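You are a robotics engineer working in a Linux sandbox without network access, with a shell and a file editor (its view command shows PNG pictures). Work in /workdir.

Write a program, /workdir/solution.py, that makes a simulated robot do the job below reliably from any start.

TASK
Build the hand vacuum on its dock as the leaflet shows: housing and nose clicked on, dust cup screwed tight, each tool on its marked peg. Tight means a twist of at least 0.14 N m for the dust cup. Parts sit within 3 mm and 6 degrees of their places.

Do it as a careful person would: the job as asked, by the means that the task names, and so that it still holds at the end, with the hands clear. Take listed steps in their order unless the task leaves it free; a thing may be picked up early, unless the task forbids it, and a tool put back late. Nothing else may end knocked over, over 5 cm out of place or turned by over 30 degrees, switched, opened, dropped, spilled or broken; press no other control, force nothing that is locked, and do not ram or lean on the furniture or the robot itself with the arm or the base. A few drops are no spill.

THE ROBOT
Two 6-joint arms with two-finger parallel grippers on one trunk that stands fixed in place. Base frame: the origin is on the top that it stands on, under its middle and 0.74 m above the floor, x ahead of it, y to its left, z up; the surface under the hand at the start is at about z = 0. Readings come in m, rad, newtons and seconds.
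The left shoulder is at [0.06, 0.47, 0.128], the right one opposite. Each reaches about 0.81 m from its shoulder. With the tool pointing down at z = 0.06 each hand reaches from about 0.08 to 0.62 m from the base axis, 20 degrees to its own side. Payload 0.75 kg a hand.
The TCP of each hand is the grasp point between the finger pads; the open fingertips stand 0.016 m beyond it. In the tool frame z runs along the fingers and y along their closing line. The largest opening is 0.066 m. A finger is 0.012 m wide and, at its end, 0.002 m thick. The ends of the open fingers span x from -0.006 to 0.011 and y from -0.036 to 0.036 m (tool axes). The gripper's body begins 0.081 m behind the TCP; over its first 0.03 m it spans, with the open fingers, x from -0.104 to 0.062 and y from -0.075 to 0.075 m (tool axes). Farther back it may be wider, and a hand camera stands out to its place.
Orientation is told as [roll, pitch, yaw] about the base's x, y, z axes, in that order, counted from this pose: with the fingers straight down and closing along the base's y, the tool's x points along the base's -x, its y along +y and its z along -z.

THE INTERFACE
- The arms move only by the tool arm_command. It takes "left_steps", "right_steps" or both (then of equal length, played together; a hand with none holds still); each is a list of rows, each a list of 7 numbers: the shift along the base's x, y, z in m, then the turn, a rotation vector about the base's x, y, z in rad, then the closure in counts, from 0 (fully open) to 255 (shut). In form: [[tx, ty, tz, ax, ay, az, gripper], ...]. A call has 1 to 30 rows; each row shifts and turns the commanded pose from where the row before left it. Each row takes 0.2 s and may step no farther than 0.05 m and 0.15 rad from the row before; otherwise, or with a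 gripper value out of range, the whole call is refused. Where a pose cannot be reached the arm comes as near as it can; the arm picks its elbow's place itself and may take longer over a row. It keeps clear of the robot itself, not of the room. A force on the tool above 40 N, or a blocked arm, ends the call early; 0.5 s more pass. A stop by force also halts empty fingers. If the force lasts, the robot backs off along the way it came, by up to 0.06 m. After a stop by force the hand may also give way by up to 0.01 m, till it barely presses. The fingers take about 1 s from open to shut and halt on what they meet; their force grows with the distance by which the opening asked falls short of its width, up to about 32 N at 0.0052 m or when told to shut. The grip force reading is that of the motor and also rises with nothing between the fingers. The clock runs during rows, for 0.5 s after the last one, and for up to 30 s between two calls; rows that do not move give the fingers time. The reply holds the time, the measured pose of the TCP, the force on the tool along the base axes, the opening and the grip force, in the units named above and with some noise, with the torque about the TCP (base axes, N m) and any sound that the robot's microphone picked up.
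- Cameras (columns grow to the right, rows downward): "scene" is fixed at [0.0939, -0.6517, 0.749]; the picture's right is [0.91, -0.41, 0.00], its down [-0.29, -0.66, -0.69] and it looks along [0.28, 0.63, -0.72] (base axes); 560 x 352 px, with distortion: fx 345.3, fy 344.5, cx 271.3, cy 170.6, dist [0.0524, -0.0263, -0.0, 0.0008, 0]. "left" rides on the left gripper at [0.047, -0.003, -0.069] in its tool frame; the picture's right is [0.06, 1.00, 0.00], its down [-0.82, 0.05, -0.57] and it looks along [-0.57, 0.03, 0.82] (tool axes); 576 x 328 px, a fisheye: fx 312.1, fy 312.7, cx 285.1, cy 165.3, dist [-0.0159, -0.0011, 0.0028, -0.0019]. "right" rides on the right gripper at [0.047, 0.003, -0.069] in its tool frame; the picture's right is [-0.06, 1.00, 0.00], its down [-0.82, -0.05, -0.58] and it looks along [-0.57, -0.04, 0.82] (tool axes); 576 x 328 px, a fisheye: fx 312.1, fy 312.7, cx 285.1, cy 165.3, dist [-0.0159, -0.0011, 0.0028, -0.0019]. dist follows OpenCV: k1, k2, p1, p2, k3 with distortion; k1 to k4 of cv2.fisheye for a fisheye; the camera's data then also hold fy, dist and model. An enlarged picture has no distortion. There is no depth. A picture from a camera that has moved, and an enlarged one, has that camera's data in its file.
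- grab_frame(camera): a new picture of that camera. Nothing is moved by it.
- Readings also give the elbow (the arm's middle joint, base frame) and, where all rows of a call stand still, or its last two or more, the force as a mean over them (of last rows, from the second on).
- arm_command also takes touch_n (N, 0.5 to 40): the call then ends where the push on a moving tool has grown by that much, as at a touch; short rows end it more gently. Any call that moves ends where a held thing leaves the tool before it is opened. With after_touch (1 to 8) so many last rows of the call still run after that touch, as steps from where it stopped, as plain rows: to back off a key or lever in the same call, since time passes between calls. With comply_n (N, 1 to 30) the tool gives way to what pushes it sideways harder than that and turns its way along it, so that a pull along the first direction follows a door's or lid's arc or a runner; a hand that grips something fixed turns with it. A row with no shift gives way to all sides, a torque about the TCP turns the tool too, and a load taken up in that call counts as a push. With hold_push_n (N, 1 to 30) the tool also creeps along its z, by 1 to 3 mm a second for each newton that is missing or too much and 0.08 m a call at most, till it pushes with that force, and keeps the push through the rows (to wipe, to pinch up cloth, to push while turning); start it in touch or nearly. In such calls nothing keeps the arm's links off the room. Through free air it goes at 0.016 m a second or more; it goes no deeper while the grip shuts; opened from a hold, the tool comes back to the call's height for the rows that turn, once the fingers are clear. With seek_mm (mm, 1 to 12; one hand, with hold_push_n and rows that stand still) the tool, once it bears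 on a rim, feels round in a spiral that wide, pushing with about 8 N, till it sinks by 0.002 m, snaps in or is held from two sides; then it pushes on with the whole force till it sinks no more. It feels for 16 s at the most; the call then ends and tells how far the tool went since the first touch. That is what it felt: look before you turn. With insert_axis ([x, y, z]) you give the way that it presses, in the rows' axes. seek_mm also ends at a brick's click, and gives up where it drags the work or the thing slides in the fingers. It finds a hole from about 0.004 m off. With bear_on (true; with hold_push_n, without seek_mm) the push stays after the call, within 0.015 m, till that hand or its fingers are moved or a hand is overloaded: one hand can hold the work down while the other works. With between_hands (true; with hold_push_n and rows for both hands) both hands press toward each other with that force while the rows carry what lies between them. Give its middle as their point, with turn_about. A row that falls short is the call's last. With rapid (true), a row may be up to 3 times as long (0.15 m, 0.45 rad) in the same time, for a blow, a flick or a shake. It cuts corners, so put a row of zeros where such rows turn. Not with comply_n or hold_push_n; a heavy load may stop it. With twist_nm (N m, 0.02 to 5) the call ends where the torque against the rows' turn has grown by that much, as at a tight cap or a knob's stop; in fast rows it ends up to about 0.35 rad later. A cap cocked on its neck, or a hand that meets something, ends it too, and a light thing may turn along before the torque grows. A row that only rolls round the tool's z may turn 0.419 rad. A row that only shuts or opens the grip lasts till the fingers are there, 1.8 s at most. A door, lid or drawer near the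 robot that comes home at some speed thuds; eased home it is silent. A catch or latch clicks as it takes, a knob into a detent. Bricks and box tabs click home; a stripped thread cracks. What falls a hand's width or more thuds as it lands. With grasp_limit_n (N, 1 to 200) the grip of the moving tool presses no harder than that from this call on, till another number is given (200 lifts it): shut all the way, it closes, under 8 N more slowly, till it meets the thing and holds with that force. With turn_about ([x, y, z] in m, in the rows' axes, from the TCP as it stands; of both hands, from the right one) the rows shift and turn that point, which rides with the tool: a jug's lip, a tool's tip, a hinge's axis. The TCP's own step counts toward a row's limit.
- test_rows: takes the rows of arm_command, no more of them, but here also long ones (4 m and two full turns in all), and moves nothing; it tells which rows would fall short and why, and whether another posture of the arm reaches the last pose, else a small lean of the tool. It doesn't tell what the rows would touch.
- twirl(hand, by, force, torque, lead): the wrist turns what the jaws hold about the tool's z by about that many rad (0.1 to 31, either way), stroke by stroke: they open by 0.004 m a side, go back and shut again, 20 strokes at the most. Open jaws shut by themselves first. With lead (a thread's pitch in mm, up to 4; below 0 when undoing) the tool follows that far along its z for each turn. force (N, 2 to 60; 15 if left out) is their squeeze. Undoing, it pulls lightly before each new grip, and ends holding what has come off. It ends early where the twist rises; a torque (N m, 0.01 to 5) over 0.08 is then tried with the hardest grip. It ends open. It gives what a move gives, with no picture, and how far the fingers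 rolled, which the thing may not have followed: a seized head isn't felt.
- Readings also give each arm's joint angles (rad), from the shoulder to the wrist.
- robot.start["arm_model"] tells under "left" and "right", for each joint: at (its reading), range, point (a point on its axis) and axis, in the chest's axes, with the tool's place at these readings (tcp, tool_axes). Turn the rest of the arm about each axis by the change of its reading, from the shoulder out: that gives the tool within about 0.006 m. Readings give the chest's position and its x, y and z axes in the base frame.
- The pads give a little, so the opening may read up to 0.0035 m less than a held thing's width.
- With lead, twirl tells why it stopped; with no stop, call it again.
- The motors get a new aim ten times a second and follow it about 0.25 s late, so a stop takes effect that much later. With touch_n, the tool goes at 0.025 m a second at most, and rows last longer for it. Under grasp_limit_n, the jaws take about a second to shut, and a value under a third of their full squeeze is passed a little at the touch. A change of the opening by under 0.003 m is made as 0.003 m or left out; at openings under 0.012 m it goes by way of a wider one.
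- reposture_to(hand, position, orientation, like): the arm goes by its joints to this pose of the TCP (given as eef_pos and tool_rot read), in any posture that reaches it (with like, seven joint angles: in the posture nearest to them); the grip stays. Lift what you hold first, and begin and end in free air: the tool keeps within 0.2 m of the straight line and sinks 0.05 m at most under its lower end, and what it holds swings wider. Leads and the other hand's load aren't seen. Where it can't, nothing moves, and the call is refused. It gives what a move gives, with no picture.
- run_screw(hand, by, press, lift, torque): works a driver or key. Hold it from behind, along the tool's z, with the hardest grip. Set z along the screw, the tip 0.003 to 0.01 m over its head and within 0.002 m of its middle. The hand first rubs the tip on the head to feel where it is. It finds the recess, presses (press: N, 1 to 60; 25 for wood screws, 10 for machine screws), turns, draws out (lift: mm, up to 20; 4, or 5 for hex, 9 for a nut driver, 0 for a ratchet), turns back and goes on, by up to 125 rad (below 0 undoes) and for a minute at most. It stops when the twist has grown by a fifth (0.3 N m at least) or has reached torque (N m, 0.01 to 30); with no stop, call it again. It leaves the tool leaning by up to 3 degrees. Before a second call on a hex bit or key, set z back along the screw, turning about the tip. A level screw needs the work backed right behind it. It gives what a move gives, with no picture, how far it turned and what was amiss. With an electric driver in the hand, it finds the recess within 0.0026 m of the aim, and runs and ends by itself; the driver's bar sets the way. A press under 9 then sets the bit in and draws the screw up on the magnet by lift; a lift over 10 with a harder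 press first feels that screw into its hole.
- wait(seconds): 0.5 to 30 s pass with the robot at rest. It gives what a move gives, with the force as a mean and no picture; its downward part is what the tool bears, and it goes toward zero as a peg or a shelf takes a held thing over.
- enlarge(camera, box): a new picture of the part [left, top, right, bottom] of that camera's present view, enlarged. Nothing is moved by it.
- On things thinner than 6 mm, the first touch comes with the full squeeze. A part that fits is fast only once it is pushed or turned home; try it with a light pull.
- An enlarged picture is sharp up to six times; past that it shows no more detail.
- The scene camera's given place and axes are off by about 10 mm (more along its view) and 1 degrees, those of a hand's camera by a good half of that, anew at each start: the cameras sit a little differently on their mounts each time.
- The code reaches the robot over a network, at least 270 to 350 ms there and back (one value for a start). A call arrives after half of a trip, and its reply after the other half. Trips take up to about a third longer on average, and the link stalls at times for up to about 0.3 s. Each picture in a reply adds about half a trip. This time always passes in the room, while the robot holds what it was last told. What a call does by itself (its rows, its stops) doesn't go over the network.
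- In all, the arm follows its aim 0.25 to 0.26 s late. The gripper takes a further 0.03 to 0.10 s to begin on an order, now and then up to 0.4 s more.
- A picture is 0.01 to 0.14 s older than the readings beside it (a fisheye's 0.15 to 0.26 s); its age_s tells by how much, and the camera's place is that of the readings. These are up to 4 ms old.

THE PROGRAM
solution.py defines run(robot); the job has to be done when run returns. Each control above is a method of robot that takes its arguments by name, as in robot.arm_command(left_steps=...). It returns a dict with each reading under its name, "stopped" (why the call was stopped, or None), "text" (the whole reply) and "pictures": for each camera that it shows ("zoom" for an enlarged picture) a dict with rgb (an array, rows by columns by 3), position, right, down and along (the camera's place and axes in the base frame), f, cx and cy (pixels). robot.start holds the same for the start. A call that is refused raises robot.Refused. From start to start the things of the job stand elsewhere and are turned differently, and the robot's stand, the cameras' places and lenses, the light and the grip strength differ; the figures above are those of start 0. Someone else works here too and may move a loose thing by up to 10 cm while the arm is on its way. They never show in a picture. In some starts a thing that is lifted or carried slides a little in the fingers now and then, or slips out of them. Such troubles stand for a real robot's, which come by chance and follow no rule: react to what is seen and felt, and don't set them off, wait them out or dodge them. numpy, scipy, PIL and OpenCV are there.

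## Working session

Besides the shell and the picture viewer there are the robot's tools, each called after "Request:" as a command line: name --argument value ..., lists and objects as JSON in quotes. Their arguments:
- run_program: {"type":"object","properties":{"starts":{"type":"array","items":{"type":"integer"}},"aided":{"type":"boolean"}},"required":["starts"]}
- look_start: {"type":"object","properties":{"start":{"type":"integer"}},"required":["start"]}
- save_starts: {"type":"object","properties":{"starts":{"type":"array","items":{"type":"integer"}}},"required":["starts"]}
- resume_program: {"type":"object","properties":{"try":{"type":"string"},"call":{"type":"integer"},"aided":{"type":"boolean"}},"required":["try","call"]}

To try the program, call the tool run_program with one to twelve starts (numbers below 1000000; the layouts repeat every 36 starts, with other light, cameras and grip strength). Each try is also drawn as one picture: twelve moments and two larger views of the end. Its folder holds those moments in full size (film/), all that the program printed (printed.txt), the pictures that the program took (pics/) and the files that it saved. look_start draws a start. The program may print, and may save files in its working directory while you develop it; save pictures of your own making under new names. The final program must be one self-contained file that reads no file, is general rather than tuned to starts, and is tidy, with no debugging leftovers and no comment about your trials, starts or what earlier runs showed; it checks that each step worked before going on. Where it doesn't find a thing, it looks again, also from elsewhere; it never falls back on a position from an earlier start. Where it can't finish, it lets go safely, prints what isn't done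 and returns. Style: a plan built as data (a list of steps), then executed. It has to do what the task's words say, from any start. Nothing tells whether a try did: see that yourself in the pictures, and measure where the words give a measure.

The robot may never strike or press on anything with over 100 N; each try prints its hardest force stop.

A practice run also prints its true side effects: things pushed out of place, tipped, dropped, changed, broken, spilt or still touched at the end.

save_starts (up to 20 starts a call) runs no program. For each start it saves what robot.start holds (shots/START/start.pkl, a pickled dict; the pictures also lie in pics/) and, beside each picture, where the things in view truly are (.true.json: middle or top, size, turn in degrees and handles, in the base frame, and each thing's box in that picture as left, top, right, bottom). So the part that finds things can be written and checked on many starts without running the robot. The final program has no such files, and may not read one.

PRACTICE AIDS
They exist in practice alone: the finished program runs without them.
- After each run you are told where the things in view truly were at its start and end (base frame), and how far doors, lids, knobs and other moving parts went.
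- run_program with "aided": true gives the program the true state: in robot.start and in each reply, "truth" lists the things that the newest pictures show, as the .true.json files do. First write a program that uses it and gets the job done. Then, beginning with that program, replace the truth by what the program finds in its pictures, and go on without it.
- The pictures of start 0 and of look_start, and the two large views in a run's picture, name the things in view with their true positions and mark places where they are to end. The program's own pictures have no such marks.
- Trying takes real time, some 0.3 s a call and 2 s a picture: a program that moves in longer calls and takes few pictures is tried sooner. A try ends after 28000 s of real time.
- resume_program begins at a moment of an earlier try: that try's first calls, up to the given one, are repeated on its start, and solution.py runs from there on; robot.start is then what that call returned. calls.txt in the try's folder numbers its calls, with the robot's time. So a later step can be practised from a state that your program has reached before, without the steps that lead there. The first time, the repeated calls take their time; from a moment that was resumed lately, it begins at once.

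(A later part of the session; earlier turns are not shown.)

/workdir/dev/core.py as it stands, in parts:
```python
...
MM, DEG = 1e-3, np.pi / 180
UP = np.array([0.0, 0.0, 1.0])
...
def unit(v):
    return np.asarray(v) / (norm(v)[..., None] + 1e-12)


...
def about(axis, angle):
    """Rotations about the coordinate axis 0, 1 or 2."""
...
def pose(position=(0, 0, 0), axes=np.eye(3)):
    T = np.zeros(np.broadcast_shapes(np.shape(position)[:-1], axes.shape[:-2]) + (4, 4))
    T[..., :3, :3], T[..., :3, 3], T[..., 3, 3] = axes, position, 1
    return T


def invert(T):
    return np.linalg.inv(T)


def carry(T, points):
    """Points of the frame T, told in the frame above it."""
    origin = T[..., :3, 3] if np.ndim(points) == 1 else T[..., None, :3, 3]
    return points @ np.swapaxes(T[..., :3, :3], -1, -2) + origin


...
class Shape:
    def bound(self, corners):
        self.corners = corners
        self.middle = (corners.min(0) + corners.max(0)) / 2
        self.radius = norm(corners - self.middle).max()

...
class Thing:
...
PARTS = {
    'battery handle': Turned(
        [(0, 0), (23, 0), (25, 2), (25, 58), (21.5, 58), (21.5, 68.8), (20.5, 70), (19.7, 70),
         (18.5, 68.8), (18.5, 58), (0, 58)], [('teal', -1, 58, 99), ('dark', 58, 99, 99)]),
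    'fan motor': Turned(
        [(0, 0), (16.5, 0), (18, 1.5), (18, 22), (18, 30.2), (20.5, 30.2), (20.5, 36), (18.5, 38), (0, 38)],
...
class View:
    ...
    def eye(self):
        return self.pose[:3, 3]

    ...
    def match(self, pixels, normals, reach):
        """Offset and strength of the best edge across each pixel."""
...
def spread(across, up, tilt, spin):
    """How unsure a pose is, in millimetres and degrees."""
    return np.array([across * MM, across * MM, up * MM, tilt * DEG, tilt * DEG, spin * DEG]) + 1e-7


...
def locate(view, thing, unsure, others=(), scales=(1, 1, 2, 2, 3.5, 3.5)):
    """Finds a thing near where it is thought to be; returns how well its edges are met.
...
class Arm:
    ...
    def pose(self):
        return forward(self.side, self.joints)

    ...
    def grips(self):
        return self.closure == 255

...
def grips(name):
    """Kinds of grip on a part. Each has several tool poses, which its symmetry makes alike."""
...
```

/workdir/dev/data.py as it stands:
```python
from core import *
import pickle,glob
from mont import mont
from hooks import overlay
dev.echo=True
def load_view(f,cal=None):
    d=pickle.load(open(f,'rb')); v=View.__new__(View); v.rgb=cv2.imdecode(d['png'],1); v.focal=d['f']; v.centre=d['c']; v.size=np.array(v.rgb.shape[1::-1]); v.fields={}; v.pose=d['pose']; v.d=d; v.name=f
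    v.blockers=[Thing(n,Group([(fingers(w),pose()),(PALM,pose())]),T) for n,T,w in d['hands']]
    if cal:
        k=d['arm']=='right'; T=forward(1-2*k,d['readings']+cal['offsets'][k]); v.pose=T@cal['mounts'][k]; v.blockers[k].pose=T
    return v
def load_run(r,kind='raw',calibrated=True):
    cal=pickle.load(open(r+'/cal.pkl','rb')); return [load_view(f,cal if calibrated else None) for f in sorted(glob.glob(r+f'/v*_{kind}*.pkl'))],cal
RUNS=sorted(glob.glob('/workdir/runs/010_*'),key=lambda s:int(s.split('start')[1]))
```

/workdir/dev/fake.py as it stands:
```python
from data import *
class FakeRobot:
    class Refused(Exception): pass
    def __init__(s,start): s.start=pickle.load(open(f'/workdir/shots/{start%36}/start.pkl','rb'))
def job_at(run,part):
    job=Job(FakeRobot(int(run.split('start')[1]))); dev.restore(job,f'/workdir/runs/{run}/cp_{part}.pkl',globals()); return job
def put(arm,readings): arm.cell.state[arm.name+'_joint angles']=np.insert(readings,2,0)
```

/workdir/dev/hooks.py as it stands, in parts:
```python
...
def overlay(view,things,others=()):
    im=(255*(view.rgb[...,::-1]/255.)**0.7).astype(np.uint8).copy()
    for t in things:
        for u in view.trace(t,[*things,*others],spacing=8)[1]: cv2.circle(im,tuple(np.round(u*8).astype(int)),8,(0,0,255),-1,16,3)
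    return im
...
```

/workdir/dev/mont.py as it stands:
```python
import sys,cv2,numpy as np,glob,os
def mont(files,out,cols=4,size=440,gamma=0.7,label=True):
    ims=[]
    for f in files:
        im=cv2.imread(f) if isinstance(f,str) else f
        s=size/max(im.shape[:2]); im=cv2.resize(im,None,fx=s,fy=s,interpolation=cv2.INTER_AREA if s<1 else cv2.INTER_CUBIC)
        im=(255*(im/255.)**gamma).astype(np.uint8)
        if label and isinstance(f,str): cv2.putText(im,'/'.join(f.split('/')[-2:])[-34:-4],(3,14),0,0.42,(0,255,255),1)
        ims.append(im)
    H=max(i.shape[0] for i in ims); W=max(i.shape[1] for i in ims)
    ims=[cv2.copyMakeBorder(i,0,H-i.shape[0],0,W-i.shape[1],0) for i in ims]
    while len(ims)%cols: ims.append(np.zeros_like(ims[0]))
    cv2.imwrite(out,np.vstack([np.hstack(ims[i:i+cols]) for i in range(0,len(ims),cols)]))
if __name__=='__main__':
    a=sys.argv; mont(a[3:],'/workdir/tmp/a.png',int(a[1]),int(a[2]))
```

```bash
cd /workdir; ls runs | tail -7; for s in 13 10 21; do ls runs/015_start$s | wc -l; tail -3 runs/015_start$s/log.txt | cut -c1-200; done; free -m; grep -v "follow\|kept" runs/015_start4/log.txt | sed -n '/put the battery/,/TROUBLE/p' | cut -c1-170
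```

```text
014_start4
015_start1
015_start10
015_start13
015_start18
015_start21
015_start4
51
  60   108  142   spot [0.175 0.365] [('mesh', -2, -0.03, 7), ('mesh', -2, -0.06, 86), ('mesh', -2, -0.03, 3), ('mesh', -3, -0.09, 65), ('mesh', -4, -0.12, 90)]
  60   108  143   spot [ 0.175 -0.415] [('mesh', 0, 0.03, 9), ('mesh', -1, -0.01, 14)]
  60   108  143   spot [0.395 0.65 ] [('mesh', 8, 0.18, 180), ('mesh', 8, 0.2, 90), ('mesh', 8, 0.2, 90), ('mesh', 8, 0.2, 90), ('mesh', 6, 0.15, 90)]
51
  54   100   58   spot [ 0.315 -0.31 ] [('wide', 34, 0.79, 0), ('wide', 34, 0.79, 0), ('slot', 17, 0.49, 0), ('slot', 17, 0.49, 0), ('wide', 8, 0.2, 180)]
  54   100   63   spot [0.45  0.275] [('pleated', 18, 0.66, 2), ('pleated', 18, 0.66, 0), ('pleated', 15, 0.46, 174), ('pleated', 15, 0.45, 171), ('fan', 9, 0.26, 173)]
  54   100  120   spot [ 0.35  -0.395] [('nose', 28, 0.52, 0), ('nose', 28, 0.53, 1), ('nose', 17, 0.34, 161), ('nose', 17, 0.33, 162), ('nose', 16, 0.33, 131)]
96
 122   226   80 leaflet [ 0.61  -0.026  0.   ] 0.0 161.73251
 122   226   85   spot [0.22  0.125] [('battery', 53, 0.64, 0), ('battery', 38, 0.53, 180), ('battery', 19, 0.24, 90), ('battery', 19, 0.23, 90), ('battery', 16, 0.21, 90)]
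 122   226   89   spot [0.28 0.28] [('motor', 41, 0.53, 90), ('motor', 39, 0.5, 90), ('motor', 28, 0.38, 90), ('motor', 28, 0.39, 90), ('motor', 19, 0.23, 0)]
               total        used        free      shared  buff/cache   available
Mem:            3984         352        3582          13         277        3632
Swap:              0           0           0
  56   100  148 ===== put the battery handle on the dock
  56   100  148 checkpoint put_battery_handle call 56
  57   104  148   !! arm_command None {"left joints allow a turn about the tool's z of": [2.094, -4.014]}
  58   104  148   !! enlarge None {'2.08 times; it has an f, cx and cy of its own': ''}
  59   109  148   !! arm_command None {"left joints allow a turn about the tool's z of": [4.363, -1.745]}
  60   109  148   !! enlarge None {'2.08 times; it has an f, cx and cy of its own': ''}
  60   109  149 look battery handle [('batt', 72, 0.84, 0), ('batt', 72, 0.83, 1), ('batt', 69, 0.8, 1), ('batt', 52, 0.68, 180), ('batt', 48, 0.65, 178), ('batt', 26, 0.
  60   109  149   fit [[0.49 0.5 ]] [0.2099 0.1106 0.0483] 0.1
  60   109  149 plan 0.02 left tilt 30 direct
  61   113  150   !! arm_command None {"left joints allow a turn about the tool's z of": [4.712, -1.222]}
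  62   115  150   !! arm_command None {"left joints allow a turn about the tool's z of": [4.712, -1.222]}
  63   115  150   !! enlarge None {'1.86 times; it has an f, cx and cy of its own': ''}
  63   115  150 reach battery handle left score 0.48 share 0.79 [-1.2  0.3 -1.2  0.3  0.3 -0. ]
  64   118  150   !! arm_command None {"left joints allow a turn about the tool's z of": [4.712, -1.222]}
  65   121  150   !! arm_command None {"left joints allow a turn about the tool's z of": [4.712, -1.222]}
  65   121  150      settle [ 0.7 -0.2 -0.  -0.   0.  -0.2]
  66   123  150   !! arm_command None {"left joints allow a turn about the tool's z of": [4.712, -1.222]}
  66   123  150   shut 0.0488 for 0.05 33.5
  67   126  150   !! arm_command None {"left joints allow a turn about the tool's z of": [4.712, -1.222]}
  68   126  150   !! enlarge None {'1.40 times; it has an f, cx and cy of its own': ''}
  68   126  150   in hand 0.53 moved [-1.1  0.3 -1.4  0.3  0.3 -0.2] width 0.0488
  68   126  151   over 0.12
  69   131  151   !! arm_command None {"left joints allow a turn about the tool's z of": [3.491, -2.443]}
  70   133  151   !! arm_command None {"left joints allow a turn about the tool's z of": [3.665, -2.443]}
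  71   138  151   !! arm_command None {"right joints allow a turn about the tool's z of": [4.189, -1.745]}
  72   138  151   !! enlarge None {'3.56 times; it has an f, cx and cy of its own': ''}
  73   138  151   !! enlarge None {'1.40 times; it has an f, cx and cy of its own': ''}
  73   138  152   in hand 0.55 moved [ 0.2  0.  -0.1 -0.   0.   0. ] width 0.0488
  73   138  152   compare [[0.55, 0.43], [0.56, 0.53]] base moved [-1.1  0.3  0.8] lean 0.4
  73   138  152    error [-0.1  0.8 23.4] lean 0.6 yaw -29.8
  74   142  152   !! arm_command None {"left joints allow a turn about the tool's z of": [3.665, -2.443]}
  74   142  152     sink 14.6 off [-0.4  0.4 15.2  0.2 -0.  -0.5] [ 0.77 -1.1  -0.93  0.03  0.04  0.03]
  75   144  152   !! arm_command None {"left joints allow a turn about the tool's z of": [3.665, -2.443]}
  75   144  152     sink 5.8 off [-0.7  0.6  4.3  0.1  0.1 -0.1] [ 0.28 -0.47 -0.41  0.06 -0.06 -0.01]
  76   146  152   !! arm_command None {"left joints allow a turn about the tool's z of": [3.665, -2.443]}
  76   146  152     sink -3.0 off [ 0.1 -0.9  0.7 -0.1 -0.1 -0.4] [-0.38  0.94  4.46  0.08  0.23  0.  ]
  77   148  152   !! arm_command None {"left joints allow a turn about the tool's z of": [3.665, -2.443]}
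  77   148  152   short 0.7 
  78   149  152   !! arm_command None {"left joints allow a turn about the tool's z of": [3.665, -2.443]}
  79   151  152   !! arm_command None {"left joints allow a turn about the tool's z of": [3.665, -2.443]}
  80   151  152   !! enlarge None {'1.55 times; it has an f, cx and cy of its own': ''}
  81   151  152   !! enlarge None {'2.54 times; it has an f, cx and cy of its own': ''}
  81   151  154   compare [[0.5, 0.5], [0.53, 0.53]] base moved [ 0.7 -0.7  0.9] lean 0.1
  81   151  154    error [-0.3 -0.5  0. ] lean 0.3 yaw -30.5
  81   151  154 ===== put the fan motor on the battery handle
  81   151  154 checkpoint put_fan_motor call 81
  82   158  154   !! arm_command None {"right joints allow a turn about the tool's z of": [3.142, -2.967]}
  83   163  154   !! arm_command None {"left joints allow a turn about the tool's z of": [0.873, -5.061]}
  83   163  154   !! reset left False [-0.0533 -0.3121  2.283   0.2755  1.3086 -2.1   ] [ 0.0066 -0.0138  0.0065 -0.0002 -0.0026  0.0109]
  85   166  154   !! arm_command None {"left joints allow a turn about the tool's z of": [0.873, -5.061]}
  86   166  154   !! enlarge None {'2.07 times; it has an f, cx and cy of its own': ''}
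  87   170  154   !! arm_command None {"left joints allow a turn about the tool's z of": [2.967, -2.967]}
  88   170  154   !! enlarge None {'2.09 times; it has an f, cx and cy of its own': ''}
  88   170  155 look fan motor [('fan ', 28, 0.74, 2), ('fan ', 28, 0.75, 1), ('fan ', 28, 0.73, 1), ('fan ', 5, 0.15, 61), ('fan ', 3, 0.08, 90), ('fan ', 3, 0.08, 90)]
  88   170  155   fit [[0.52 0.52]] [0.2564 0.3726 0.0307] 0.2
  88   170  155 plan 0.19 left tilt 30 direct
  89   176  155   !! arm_command None {"left joints allow a turn about the tool's z of": [0.698, -5.236]}
  90   178  155   !! arm_command None {"left joints allow a turn about the tool's z of": [0.698, -5.236]}
  91   178  155   !! enlarge None {'1.97 times; it has an f, cx and cy of its own': ''}
  91   178  156 reach fan motor left score 0.52 share 0.77 [ 0.4 -0.1  0.2 -0.  -0.1 -0. ]
  92   180  156   !! arm_command None {"left joints allow a turn about the tool's z of": [0.698, -5.236]}
  93   183  156   !! arm_command None {"left joints allow a turn about the tool's z of": [0.698, -5.411]}
  93   183  156      settle [ 1.8 -0.1  1.7 -0.  -0.5 -0.2]
  94   185  156   !! arm_command None {"left joints allow a turn about the tool's z of": [0.698, -5.411]}
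  94   185  156      settle [ 1.   0.6  2.8 -0.  -0.3 -0.4]
  95   186  156   !! arm_command None {"left joints allow a turn about the tool's z of": [0.698, -5.411]}
  95   186  156      settle [ 0.3 -0.4  3.4 -0.3 -0.  -0.3]
  96   188  156   !! arm_command None {"left joints allow a turn about the tool's z of": [0.698, -5.411]}
  96   188  156   shut 0.0394 for 0.041 32.8
  97   191  156   !! arm_command None {"left joints allow a turn about the tool's z of": [0.698, -5.236]}
  98   191  156   !! enlarge None {'1.40 times; it has an f, cx and cy of its own': ''}
  98   191  156   in hand 0.53 moved [-2.5  0.2 -2.8  0.4 -0.4 -0.2] width 0.0394
  98   191  156   over 0.11
  99   196  156   !! arm_command None {"left joints allow a turn about the tool's z of": [2.618, -3.491]}
 100   199  156   !! arm_command None {"left joints allow a turn about the tool's z of": [2.618, -3.491]}
 101   203  157   !! arm_command None {"right joints allow a turn about the tool's z of": [4.363, -1.745]}
 102   203  157   !! enlarge None {'3.84 times; it has an f, cx and cy of its own': ''}
 103   203  157   !! enlarge None {'1.40 times; it has an f, cx and cy of its own': ''}
 103   203  157   in hand 0.49 moved [ 0.3 -0.  -0.2  0.   0.1 -0. ] width 0.0394
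 103   203  157   compare [[0.49, 0.41], [0.47, 0.42]] base moved [ 0.3 -0.2  0.1] lean 0.2
 103   203  157    error [-0.6  0.5 21. ] lean 0.3 yaw 79.9
 104   207  157   !! arm_command None {"left joints allow a turn about the tool's z of": [2.618, -3.491]}
 104   207  157     sink 13.0 off [-0.8  0.1 13.  -0.1 -0.1  0.3] [ 1.52 -1.98 -0.09  0.01 -0.02 -0.01]
 105   209  157   !! arm_command None {"left joints allow a turn about the tool's z of": [2.618, -3.491]}
 105   209  157     sink 5.0 off [-0.4  0.5  5.8  0.1 -0.   0.5] [-0.18  0.28 -0.24  0.    0.03  0.01]
 106   211  157   !! arm_command None {"left joints allow a turn about the tool's z of": [2.618, -3.491]}
 106   211  157     sink -3.0 off [-0.1 -0.3 -0.9 -0.2 -0.1  0.6] [ 1.04 -1.12  2.24  0.13  0.04  0.01]
 107   212  157   !! arm_command None {"left joints allow a turn about the tool's z of": [2.618, -3.491]}
 107   212  157   short -0.9 
 108   214  157   !! arm_command None {"left joints allow a turn about the tool's z of": [2.618, -3.491]}
 109   216  157   !! arm_command None {"left joints allow a turn about the tool's z of": [2.618, -3.491]}
 110   216  157   !! enlarge None {'1.64 times; it has an f, cx and cy of its own': ''}
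 111   216  157   !! enlarge None {'2.54 times; it has an f, cx and cy of its own': ''}
 111   216  158   compare [[0.46, 0.51], [0.48, 0.45]] base moved [ 0.4 -0.1 -1. ] lean 0.1
 111   216  158    error [ 0.3 -0.5  0. ] lean 0.0 yaw 80.6
 111   216  158 ===== put the motor housing on the battery handle
 111   216  158 checkpoint put_motor_housing call 111
 112   222  158   !! arm_command None {"right joints allow a turn about the tool's z of": [3.142, -2.967]}
 113   225  158   !! arm_command None {"left joints allow a turn about the tool's z of": [1.745, -4.363]}
 114   225  158   !! enlarge None {'2.08 times; it has an f, cx and cy of its own': ''}
 115   231  158   !! arm_command None {"left joints allow a turn about the tool's z of": [4.712, -1.222]}
 116   231  158   !! enlarge None {'2.07 times; it has an f, cx and cy of its own': ''}
 116   231  159 look motor housing [('moto', 54, 0.63, 89), ('moto', 54, 0.63, 90), ('moto', 54, 0.63, 90), ('moto', 30, 0.39, 90), ('moto', 30, 0.39, 90), ('moto', 11, 0
 116   231  159   fit [[0.53 0.47]] [0.438  0.3243 0.0362] 89.9
 116   231  160 plan 0.32 left tilt 45 direct
 117   237  160   !! arm_command None {"left joints allow a turn about the tool's z of": [4.363, -1.745]}
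 118   239  160   !! arm_command None {"left joints allow a turn about the tool's z of": [4.363, -1.745]}
 119   239  160   !! enlarge None {'1.72 times; it has an f, cx and cy of its own': ''}
 119   239  160 reach motor housing left score 0.44 share 0.56 [-0.4 -0.5  1.3  0.2  0.1 -0. ]
 120   242  160   !! arm_command None {"left joints allow a turn about the tool's z of": [4.363, -1.745]}
 121   244  160   !! arm_command None {"left joints allow a turn about the tool's z of": [4.189, -1.745]}
 121   244  160      settle [-2.  -0.7 -0.2 -0.1  0.1 -0.1]
 122   246  160   !! arm_command None {"left joints allow a turn about the tool's z of": [4.189, -1.745]}
 122   246  160      settle [-0.7 -0.3  0.  -0.2 -0.   0.4]
 123   248  160   !! arm_command None {"left joints allow a turn about the tool's z of": [4.189, -1.745]}
 123   248  160   shut 0.0484 for 0.05 33.0
 124   250  160   !! arm_command None {"left joints allow a turn about the tool's z of": [4.363, -1.571]}
 125   250  160   !! enlarge None {'1.40 times; it has an f, cx and cy of its own': ''}
 125   250  160   in hand 0.44 moved [ 0.4  0.3 -0.4 -0.1  0.5  0.1] width 0.0484
 125   250  161   over 0.09
 126   259  161   !! arm_command None {"left joints allow a turn about the tool's z of": [2.618, -3.316]}
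 127   262  161   !! arm_command None {"left joints allow a turn about the tool's z of": [2.094, -3.84]}
 128   264  161   !! arm_command None {"left joints allow a turn about the tool's z of": [2.094, -3.84]}
 129   268  161   !! arm_command None {"right joints allow a turn about the tool's z of": [3.84, -2.269]}
 130   268  161   !! enlarge None {'2.31 times; it has an f, cx and cy of its own': ''}
 131   268  161   !! enlarge None {'1.40 times; it has an f, cx and cy of its own': ''}
 131   268  162   in hand 0.42 moved [ 0.2 -0.2 -0.4 -0.1 -0.5  0.1] width 0.0484
 131   268  162   compare [[0.42, 0.43], [0.49, 0.42]] base moved [0.5 0.7 0.2] lean 0.2
 131   268  163    error [ 0.1  1.  47.4] lean 0.5 yaw -49.8
 132   273  163   !! arm_command None {"left joints allow a turn about the tool's z of": [2.094, -3.84]}
 132   273  163     sink 37.3 off [ 0.3  0.3 37.6  0.3 -0.2 -0.2] [-1.66  1.75 -0.59 -0.02  0.01  0.04]
 133   275  163   !! arm_command None {"left joints allow a turn about the tool's z of": [2.094, -4.014]}
 133   275  163     sink 27.2 off [-0.1 -0.2 28.2 -0.4 -0.1  0.2] [ 1.33 -1.73  0.48  0.06  0.03 -0.02]
 134   277  163   !! arm_command None {"left joints allow a turn about the tool's z of": [2.094, -4.014]}
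 134   277  163     sink 17.2 off [ 0.2  0.1 18.9 -0.1 -0.1  0.1] [ 0.47 -0.35  0.54  0.01  0.08  0.  ]
 135   278  163   !! arm_command None {"left joints allow a turn about the tool's z of": [1.92, -4.014]}
 135   278  163     sink 7.1 off [ 0.9 -0.4 10.7 -0.2 -0.3  0.1] [-0.05 -0.35  2.07  0.02  0.02  0.  ]
 136   281  163   !! arm_command None {"left joints allow a turn about the tool's z of": [1.92, -4.014]}
 136   281  163     sink -3.0 off [ 0.7 -0.4  2.1 -0.3 -0.3  0.1] [-0.15  0.66  3.62  0.12  0.09 -0.01]
 137   283  163   !! arm_command None {"left joints allow a turn about the tool's z of": [1.92, -4.014]}
 137   283  163   short 2.1 
 138   284  163   !! arm_command None {"left joints allow a turn about the tool's z of": [1.92, -4.014]}
 139   286  163   !! arm_command None {"left joints allow a turn about the tool's z of": [1.92, -4.014]}
 140   286  163   !! enlarge None {'1.47 times; it has an f, cx and cy of its own': ''}
 141   286  163   !! enlarge None {'2.13 times; it has an f, cx and cy of its own': ''}
 141   286  164   compare [[0.45, 0.44], [0.56, 0.57]] base moved [-0.1 -0.5 -0.3] lean 0.0
 141   286  164    error [-0.1  0.   1.3] lean 0.1 yaw -50.1
 141   286  164 ===== click the motor housing home
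 141   286  164 checkpoint click_motor_housing call 141
 141   286  164   grip motor housing right 15 0.08
 142   293  164   !! arm_command None {"left joints allow a turn about the tool's z of": [2.967, -3.142]}
 143   296  164   !! arm_command None {"right joints allow a turn about the tool's z of": [2.443, -3.491]}
 144   298  164   !! arm_command None {"right joints allow a turn about the tool's z of": [2.443, -3.491]}
 145   298  164   !! enlarge None {'2.10 times; it has an f, cx and cy of its own': ''}
 145   298  164 reach motor housing right score 0.46 share 0.63 [-0.2 -0.8  1.1 -0.3  0.5 -0. ]
 146   300  164   !! arm_command None {"right joints allow a turn about the tool's z of": [2.443, -3.491]}
 147   303  164   !! arm_command None {"right joints allow a turn about the tool's z of": [2.443, -3.491]}
 147   303  164      settle [ 0.3  0.2 -1.   0.1  0.2 -0.1]
 148   305  164   !! arm_command None {"right joints allow a turn about the tool's z of": [2.443, -3.491]}
 148   305  164   shut 0.0425 for 0.044 32.7
 149   306  164   !! arm_command None {"right joints allow a turn about the tool's z of": [2.443, -3.491]}
 149   306  164     press 8 off [ 0.1  0.3 -0.3  0.2 -0.2  0.1] [ 0.17  1.13 10.65 -0.12  0.13  0.  ] 
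 150   308  164   !! arm_command None {"right joints allow a turn about the tool's z of": [2.443, -3.491]}
 150   308  164     press 13 off [-0.3  0.8 -1.1  0.  -0.2  0.2] [-2.39 -2.63 14.97 -0.11  0.1  -0.04] 
 151   310  164   !! arm_command None {"right joints allow a turn about the tool's z of": [2.443, -3.491], 'heard': 'snap'}
 151   310  164     press 18 off [-0.6  0.3 -1.7  0.2  0.   0.2] [-0.48  2.07 19.72  0.05  0.    0.03] snap
 152   312  164   !! arm_command None {"right joints allow a turn about the tool's z of": [2.443, -3.491]}
 153   314  164   !! arm_command None {"right joints allow a turn about the tool's z of": [2.443, -3.491]}
 154   316  164   !! arm_command None {"right joints allow a turn about the tool's z of": [2.443, -3.491]}
 154   316  164 ===== put the foam filter on the motor housing
 154   316  164 checkpoint put_foam_filter call 154
 155   319  164   !! arm_command None {"right joints allow a turn about the tool's z of": [3.142, -2.967]}
 156   323  164   !! arm_command None {"left joints allow a turn about the tool's z of": [2.094, -4.014]}
 157   323  164   !! enlarge None {'2.08 times; it has an f, cx and cy of its own': ''}
 158   328  164   !! arm_command None {"left joints allow a turn about the tool's z of": [4.363, -1.745]}
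 159   328  164   !! enlarge None {'2.05 times; it has an f, cx and cy of its own': ''}
 159   328  165 look foam filter [('foam', 34, 0.95, 0), ('foam', 34, 0.92, 180), ('foam', 33, 0.91, 178), ('foam', 16, 0.52, 90), ('foam', 16, 0.46, 90), ('foam', 16, 0.
 159   328  165   fit [[0.64 0.61]] [0.3197 0.1361 0.0244] 0.3
 159   328  165 plan 0.55 right tilt 30 direct
 160   332  165   !! arm_command None {"left joints allow a turn about the tool's z of": [2.967, -3.142]}
 161   337  165   !! arm_command None {"right joints allow a turn about the tool's z of": [3.142, -2.793]}
 162   338  165   !! arm_command None {"right joints allow a turn about the tool's z of": [3.142, -2.793]}
 163   338  165   !! enlarge None {'1.96 times; it has an f, cx and cy of its own': ''}
 163   338  165 reach foam filter right score 0.64 share 0.94 [ 0.8  0.3 -1.5  0.3  0.   0. ]
 164   340  165   !! arm_command None {"right joints allow a turn about the tool's z of": [3.316, -2.793]}
 165   343  165   !! arm_command None {"right joints allow a turn about the tool's z of": [3.142, -2.793]}
 165   343  165      settle [-1.7 -1.3 -3.4 -0.4  0.2  0.2]
 166   345  165   !! arm_command None {"right joints allow a turn about the tool's z of": [3.142, -2.793]}
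 166   345  165      settle [ 0.4 -0.5 -0.3 -0.3 -0.5  0.3]
 167   348  165   !! arm_command None {"right joints allow a turn about the tool's z of": [3.142, -2.793]}
 167   348  165   shut 0.0312 for 0.037 5.0
 168   350  165   !! arm_command None {"right joints allow a turn about the tool's z of": [3.142, -2.793]}
 169   350  165   !! enlarge None {'1.40 times; it has an f, cx and cy of its own': ''}
 169   350  165   in hand 0.31 moved [-9.9 -0.7 14.1 -0.1 -6.1  0. ] width 0.0304
 169   350  165   over 0.03
 170   356  166   !! arm_command None {"right joints allow a turn about the tool's z of": [1.92, -4.014]}
 171   358  166   !! arm_command None {"right joints allow a turn about the tool's z of": [1.92, -4.014]}
 172   362  166   !! arm_command None {"left joints allow a turn about the tool's z of": [1.745, -4.189]}
 173   362  166   !! enlarge None {'2.39 times; it has an f, cx and cy of its own': ''}
 174   362  166   !! enlarge None {'1.40 times; it has an f, cx and cy of its own': ''}
 174   362  166   in hand 0.28 moved [-0.4  0.1  0.3  0.2  1.5 -0.1] width 0.0304
 174   362  166   compare [[0.14, 0.32], [0.31, 0.06]] base moved [-0.1 -0.7  1.3] lean 0.5
 174   362  167   compare [[0.26, 0.13], [0.32, 0.06]] base moved [ 0.  -0.7  1.2] lean 0.6
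 174   362  167   compare [[0.27, 0.15], [0.09, 0.48]] base moved [17.4  4.7 -8. ] lean 0.6
 174   362  167 ##### TROUBLE the foam filter or its place is not where it should be seen
```

```bash
cd /workdir; python3 - <<'EOF'
import os,re,glob,time
for s in (4,1,18):
    r=f'runs/015_start{s}'; out=[]
    for l in open(r+'/log.txt'):
        m=re.match(r'\s*(\d+)\s+(\d+)\s+(\d+)\s+kept (\S+)',l)
        if m: out.append((int(m[1]),int(m[2]),int(m[3]),os.path.getmtime(f'{r}/{m[4]}.jpg')))
    t0=out[0][3]; print(s,time.strftime('%H:%M:%S',time.gmtime(t0)),[(a,b,c,round(d-t0)) for a,b,c,d in out[::len(out)//12]])
EOF
python3 dev/mont.py 4 400 $(ls runs/015_start4/*foam*.jpg | head -8)
```

```text
4 10:29:14 [(6, 9, 1, 0), (49, 80, 8, 94), (103, 203, 157, 1024), (174, 362, 167, 1347), (236, 508, 177, 1657), (284, 640, 191, 1914), (340, 778, 200, 2170), (397, 913, 212, 2394), (466, 1069, 225, 2646), (528, 1213, 235, 2902), (591, 1372, 247, 3113), (649, 1504, 255, 3357), (704, 1624, 262, 3590)]
1 10:28:44 [(6, 9, 1, 0), (47, 82, 9, 106), (99, 205, 161, 1055), (146, 303, 170, 1267), (208, 440, 176, 1558), (273, 621, 191, 1923), (331, 769, 200, 2228), (396, 928, 215, 2463), (458, 1093, 227, 2730), (525, 1252, 239, 2991), (580, 1394, 249, 3199), (642, 1542, 257, 3496), (708, 1710, 270, 3870)]
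18 10:28:47 [(8, 11, 1, 0), (59, 95, 10, 118), (107, 209, 165, 1065), (179, 361, 176, 1399), (242, 512, 191, 1733), (315, 685, 203, 2096), (378, 842, 215, 2353), (446, 1015, 230, 2645), (517, 1180, 241, 2917), (590, 1351, 251, 3147), (667, 1541, 258, 3543), (707, 1636, 268, 3797), (784, 1837, 283, 4382)]
```

View /workdir/tmp/a.png

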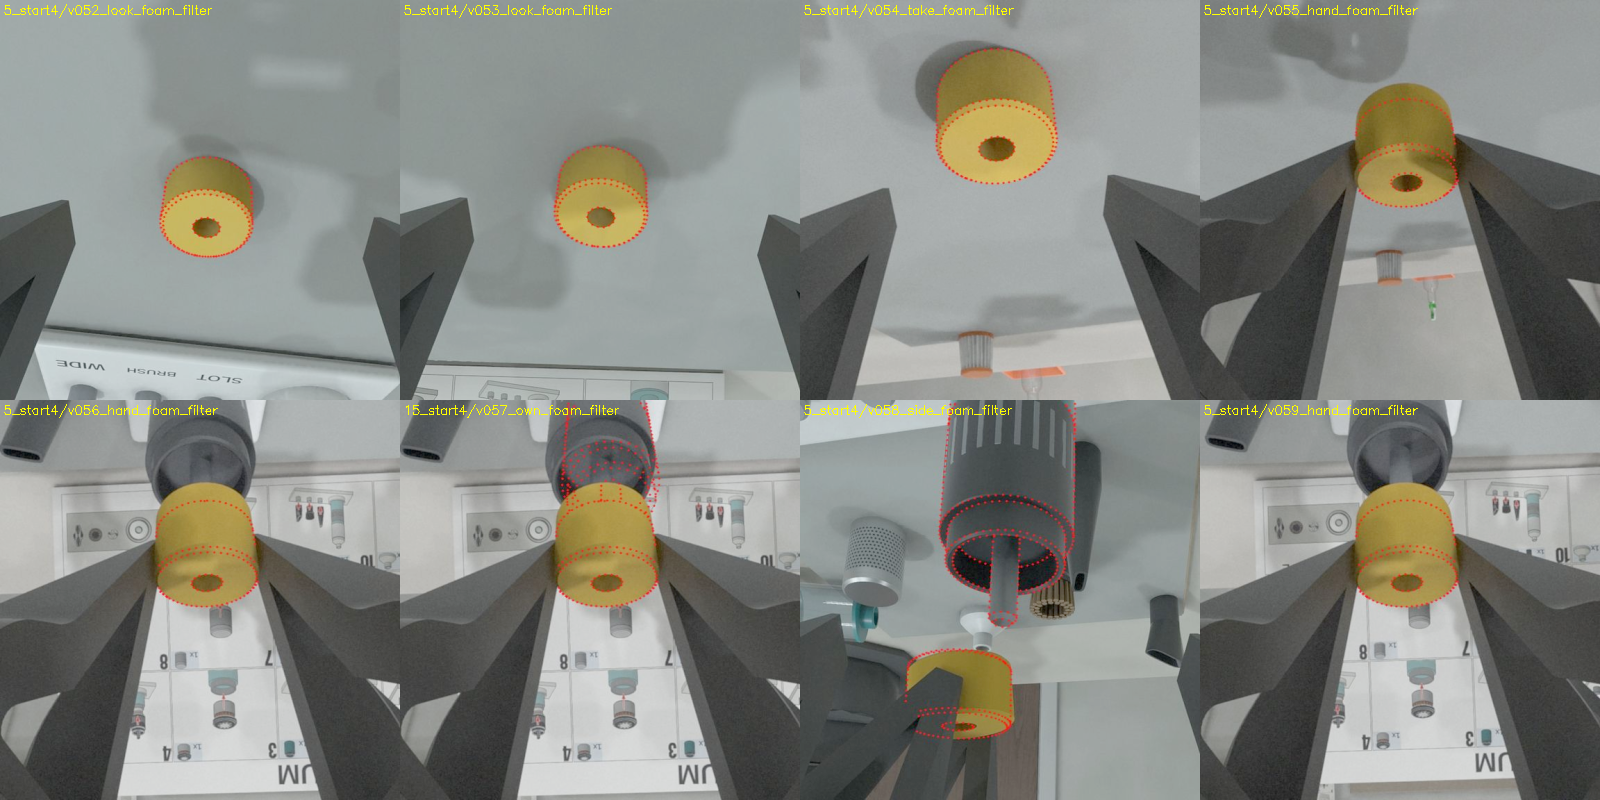

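```bash
cd /workdir/dev; cat > t_mem.py <<'EOF'
import sys,resource,runpy
sys.argv=['t_find.py','011_start4']; runpy.run_path('t_find.py'); print('peak MB',resource.getrusage(resource.RUSAGE_SELF).ru_maxrss/1024)
EOF
python3 t_mem.py | tail -2; python3 -c "
import resource,core; print('import MB',resource.getrusage(resource.RUSAGE_SELF).ru_maxrss/1024)"; cat ../tmp/t_find.txt | tail -7
```

```text
import MB 108.94140625
3 batt 0.69, fan  0.52, moto 0.60, foam 0.91, plea 0.64, mesh 0.27, dust 0.66, nose 0.50, slot 0.77, dust 0.68, wide 0.80 | 51 s
35 batt 0.48, fan  0.27 BAD(11mm 76deg), moto 0.57, foam 0.59, plea 0.55, mesh 0.55, dust 0.48, nose 0.52, slot 0.67, dust 0.70, wide 0.63 | 64 s
6 batt 0.69, fan  0.70, moto 0.64, foam 0.94, plea 0.71, mesh 0.49, dust 0.51, nose 0.54, slot 0.76, dust 0.66, wide 0.82 | 30 s
7 batt 0.64, fan  0.52, moto 0.53, foam 0.95, plea 0.78, mesh 0.57, dust 0.66, nose 0.56, slot 0.79, dust 0.69, wide 0.82 | 45 s
1 batt 0.71, fan  0.60, moto 0.70, foam 0.89, plea 0.75, mesh 0.70, dust 0.63, nose 0.63, slot 0.72, dust 0.73, wide 0.82 | 45 s
13 batt 0.72, fan  0.53, moto 0.66, foam 0.93, plea 0.73, mesh 0.48, dust 0.74, nose 0.52, slot 0.75, dust 0.63, wide 0.82 | 41 s
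18 batt 0.68, fan  0.53 BAD(3mm 20deg), moto 0.62, foam 0.92, plea 0.64, mesh 0.49, dust 0.69, nose 0.55, slot 0.77, dust 0.71, wide 0.83 | 64 sTraceback (most recent call last):
  File "/workdir/dev/t_mem.py", line 2, in <module>
    sys.argv=['t_find.py','011_start4']; runpy.run_path('t_find.py'); print('peak MB',resource.getrusage(resource.RUSAGE_SELF).ru_maxrss/1024)
                                         ~~~~~~~~~~~~~~^^^^^^^^^^^^^
  File "<frozen runpy>", line 294, in run_path
  File "<frozen runpy>", line 98, in _run_module_code
  File "<frozen runpy>", line 88, in _run_code
  File "t_find.py", line 15, in <module>
    job=job_at(r.split('/')[-1],'battery_handle'); cal=dict(offsets=[a.offsets for a in job.arms],mounts=[a.mount for a in job.arms]); dock=job.things['dock'].pose
                                                                                        ^^^^^^^^
AttributeError: 'Job' object has no attribute 'arms'
```

```bash
cd /workdir/dev; cat > t_foam.py <<'EOF'
from data import *
import core
class Sq(Shape):
    def __init__(s,shape,M): s.shape,s.M,s.I,s.round=shape,M,np.linalg.inv(M),True; s.bound(shape.corners@M)
    def edges(s,eye,step): p,t=s.shape.edges(eye@s.I,step); return p@s.M,unit(t@s.M)
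    def hides(s,p,eye): return s.shape.hides(p@s.I,eye@s.I)
ims=[]
for r in ('015_start4','015_start18','015_start1'):
    fs=sorted(glob.glob(f'/workdir/runs/{r}/*foam*.pkl')); fs=[f for f in fs if '/v' in f]
    own=load_view([f for f in fs if 'own' in f][0]); side=load_view([f for f in fs if 'side' in f][0]); take=load_view([f for f in fs if 'take' in f][0]); hand=load_view([f for f in fs if 'hand' in f][0])
    k=own.d['arm']=='right'; T=own.blockers[k].pose; w=own.d['hands'][k][2]
    P=T@invert(grips('foam filter').poses[:,0]); 
    c=carry(T,np.array([3,0,8])*MM); P=pose(c-16*MM*UP,about(2,np.arctan2(T[1,1],T[0,1])-np.pi/2))
    res=[]
    for sy in (0.8,0.83,0.86,0.89):
      for sx in (1,1.03,1.06):
        for sz in (1,1.03,1.06):
            th=Thing('foam',Sq(PARTS['foam filter'],np.diag([sx,sy,sz])),P)
            s=locate(own,th,spread(2,2,3,1),scales=(1,)); res.append((s,sy,sx,sz,th))
    res.sort(key=lambda x:-x[0]); print(r,'opening',w,[(round(x[0],2),*x[1:4]) for x in res[:6]],(res[0][4].pose-P)[:3,3]*1e3)
    th=res[0][4]; ims.append(overlay(own,[th])); s=locate(side,th,spread(2,2,1,1)); print(' side',s); ims.append(overlay(side,[th]))
mont(ims,'/workdir/tmp/a.png',4,450,gamma=1)
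EOF
python3 t_foam.py
```

```text
015_start4 opening 0.0304 [(np.float64(0.51), 0.86, 1.03, 1.06), (np.float64(0.5), 0.86, 1.06, 1.03), (np.float64(0.5), 0.83, 1.03, 1), (np.float64(0.5), 0.83, 1, 1.03), (np.float64(0.49), 0.86, 1.06, 1.06), (np.float64(0.47), 0.83, 1.06, 1)] [ 1.3274 -0.7256 -2.3644]
 side 0.40076135858116846
015_start18 opening 0.0297 [(np.float64(0.53), 0.83, 1.03, 1.03), (np.float64(0.53), 0.86, 1.06, 1.06), (np.float64(0.52), 0.83, 1.06, 1), (np.float64(0.52), 0.8, 1, 1), (np.float64(0.52), 0.83, 1, 1.06), (np.float64(0.51), 0.83, 1.03, 1)] [-0.0321  0.8352  0.4847]
 side 0.43686235002047075
015_start1 opening 0.0297 [(np.float64(0.59), 0.86, 1.06, 1.06), (np.float64(0.58), 0.83, 1.03, 1.03), (np.float64(0.57), 0.83, 1.03, 1), (np.float64(0.57), 0.83, 1, 1.06), (np.float64(0.56), 0.8, 1, 1), (np.float64(0.56), 0.86, 1.06, 1.03)] [-0.3114 -0.92   -4.7987]
 side 0.4715469255316076
```

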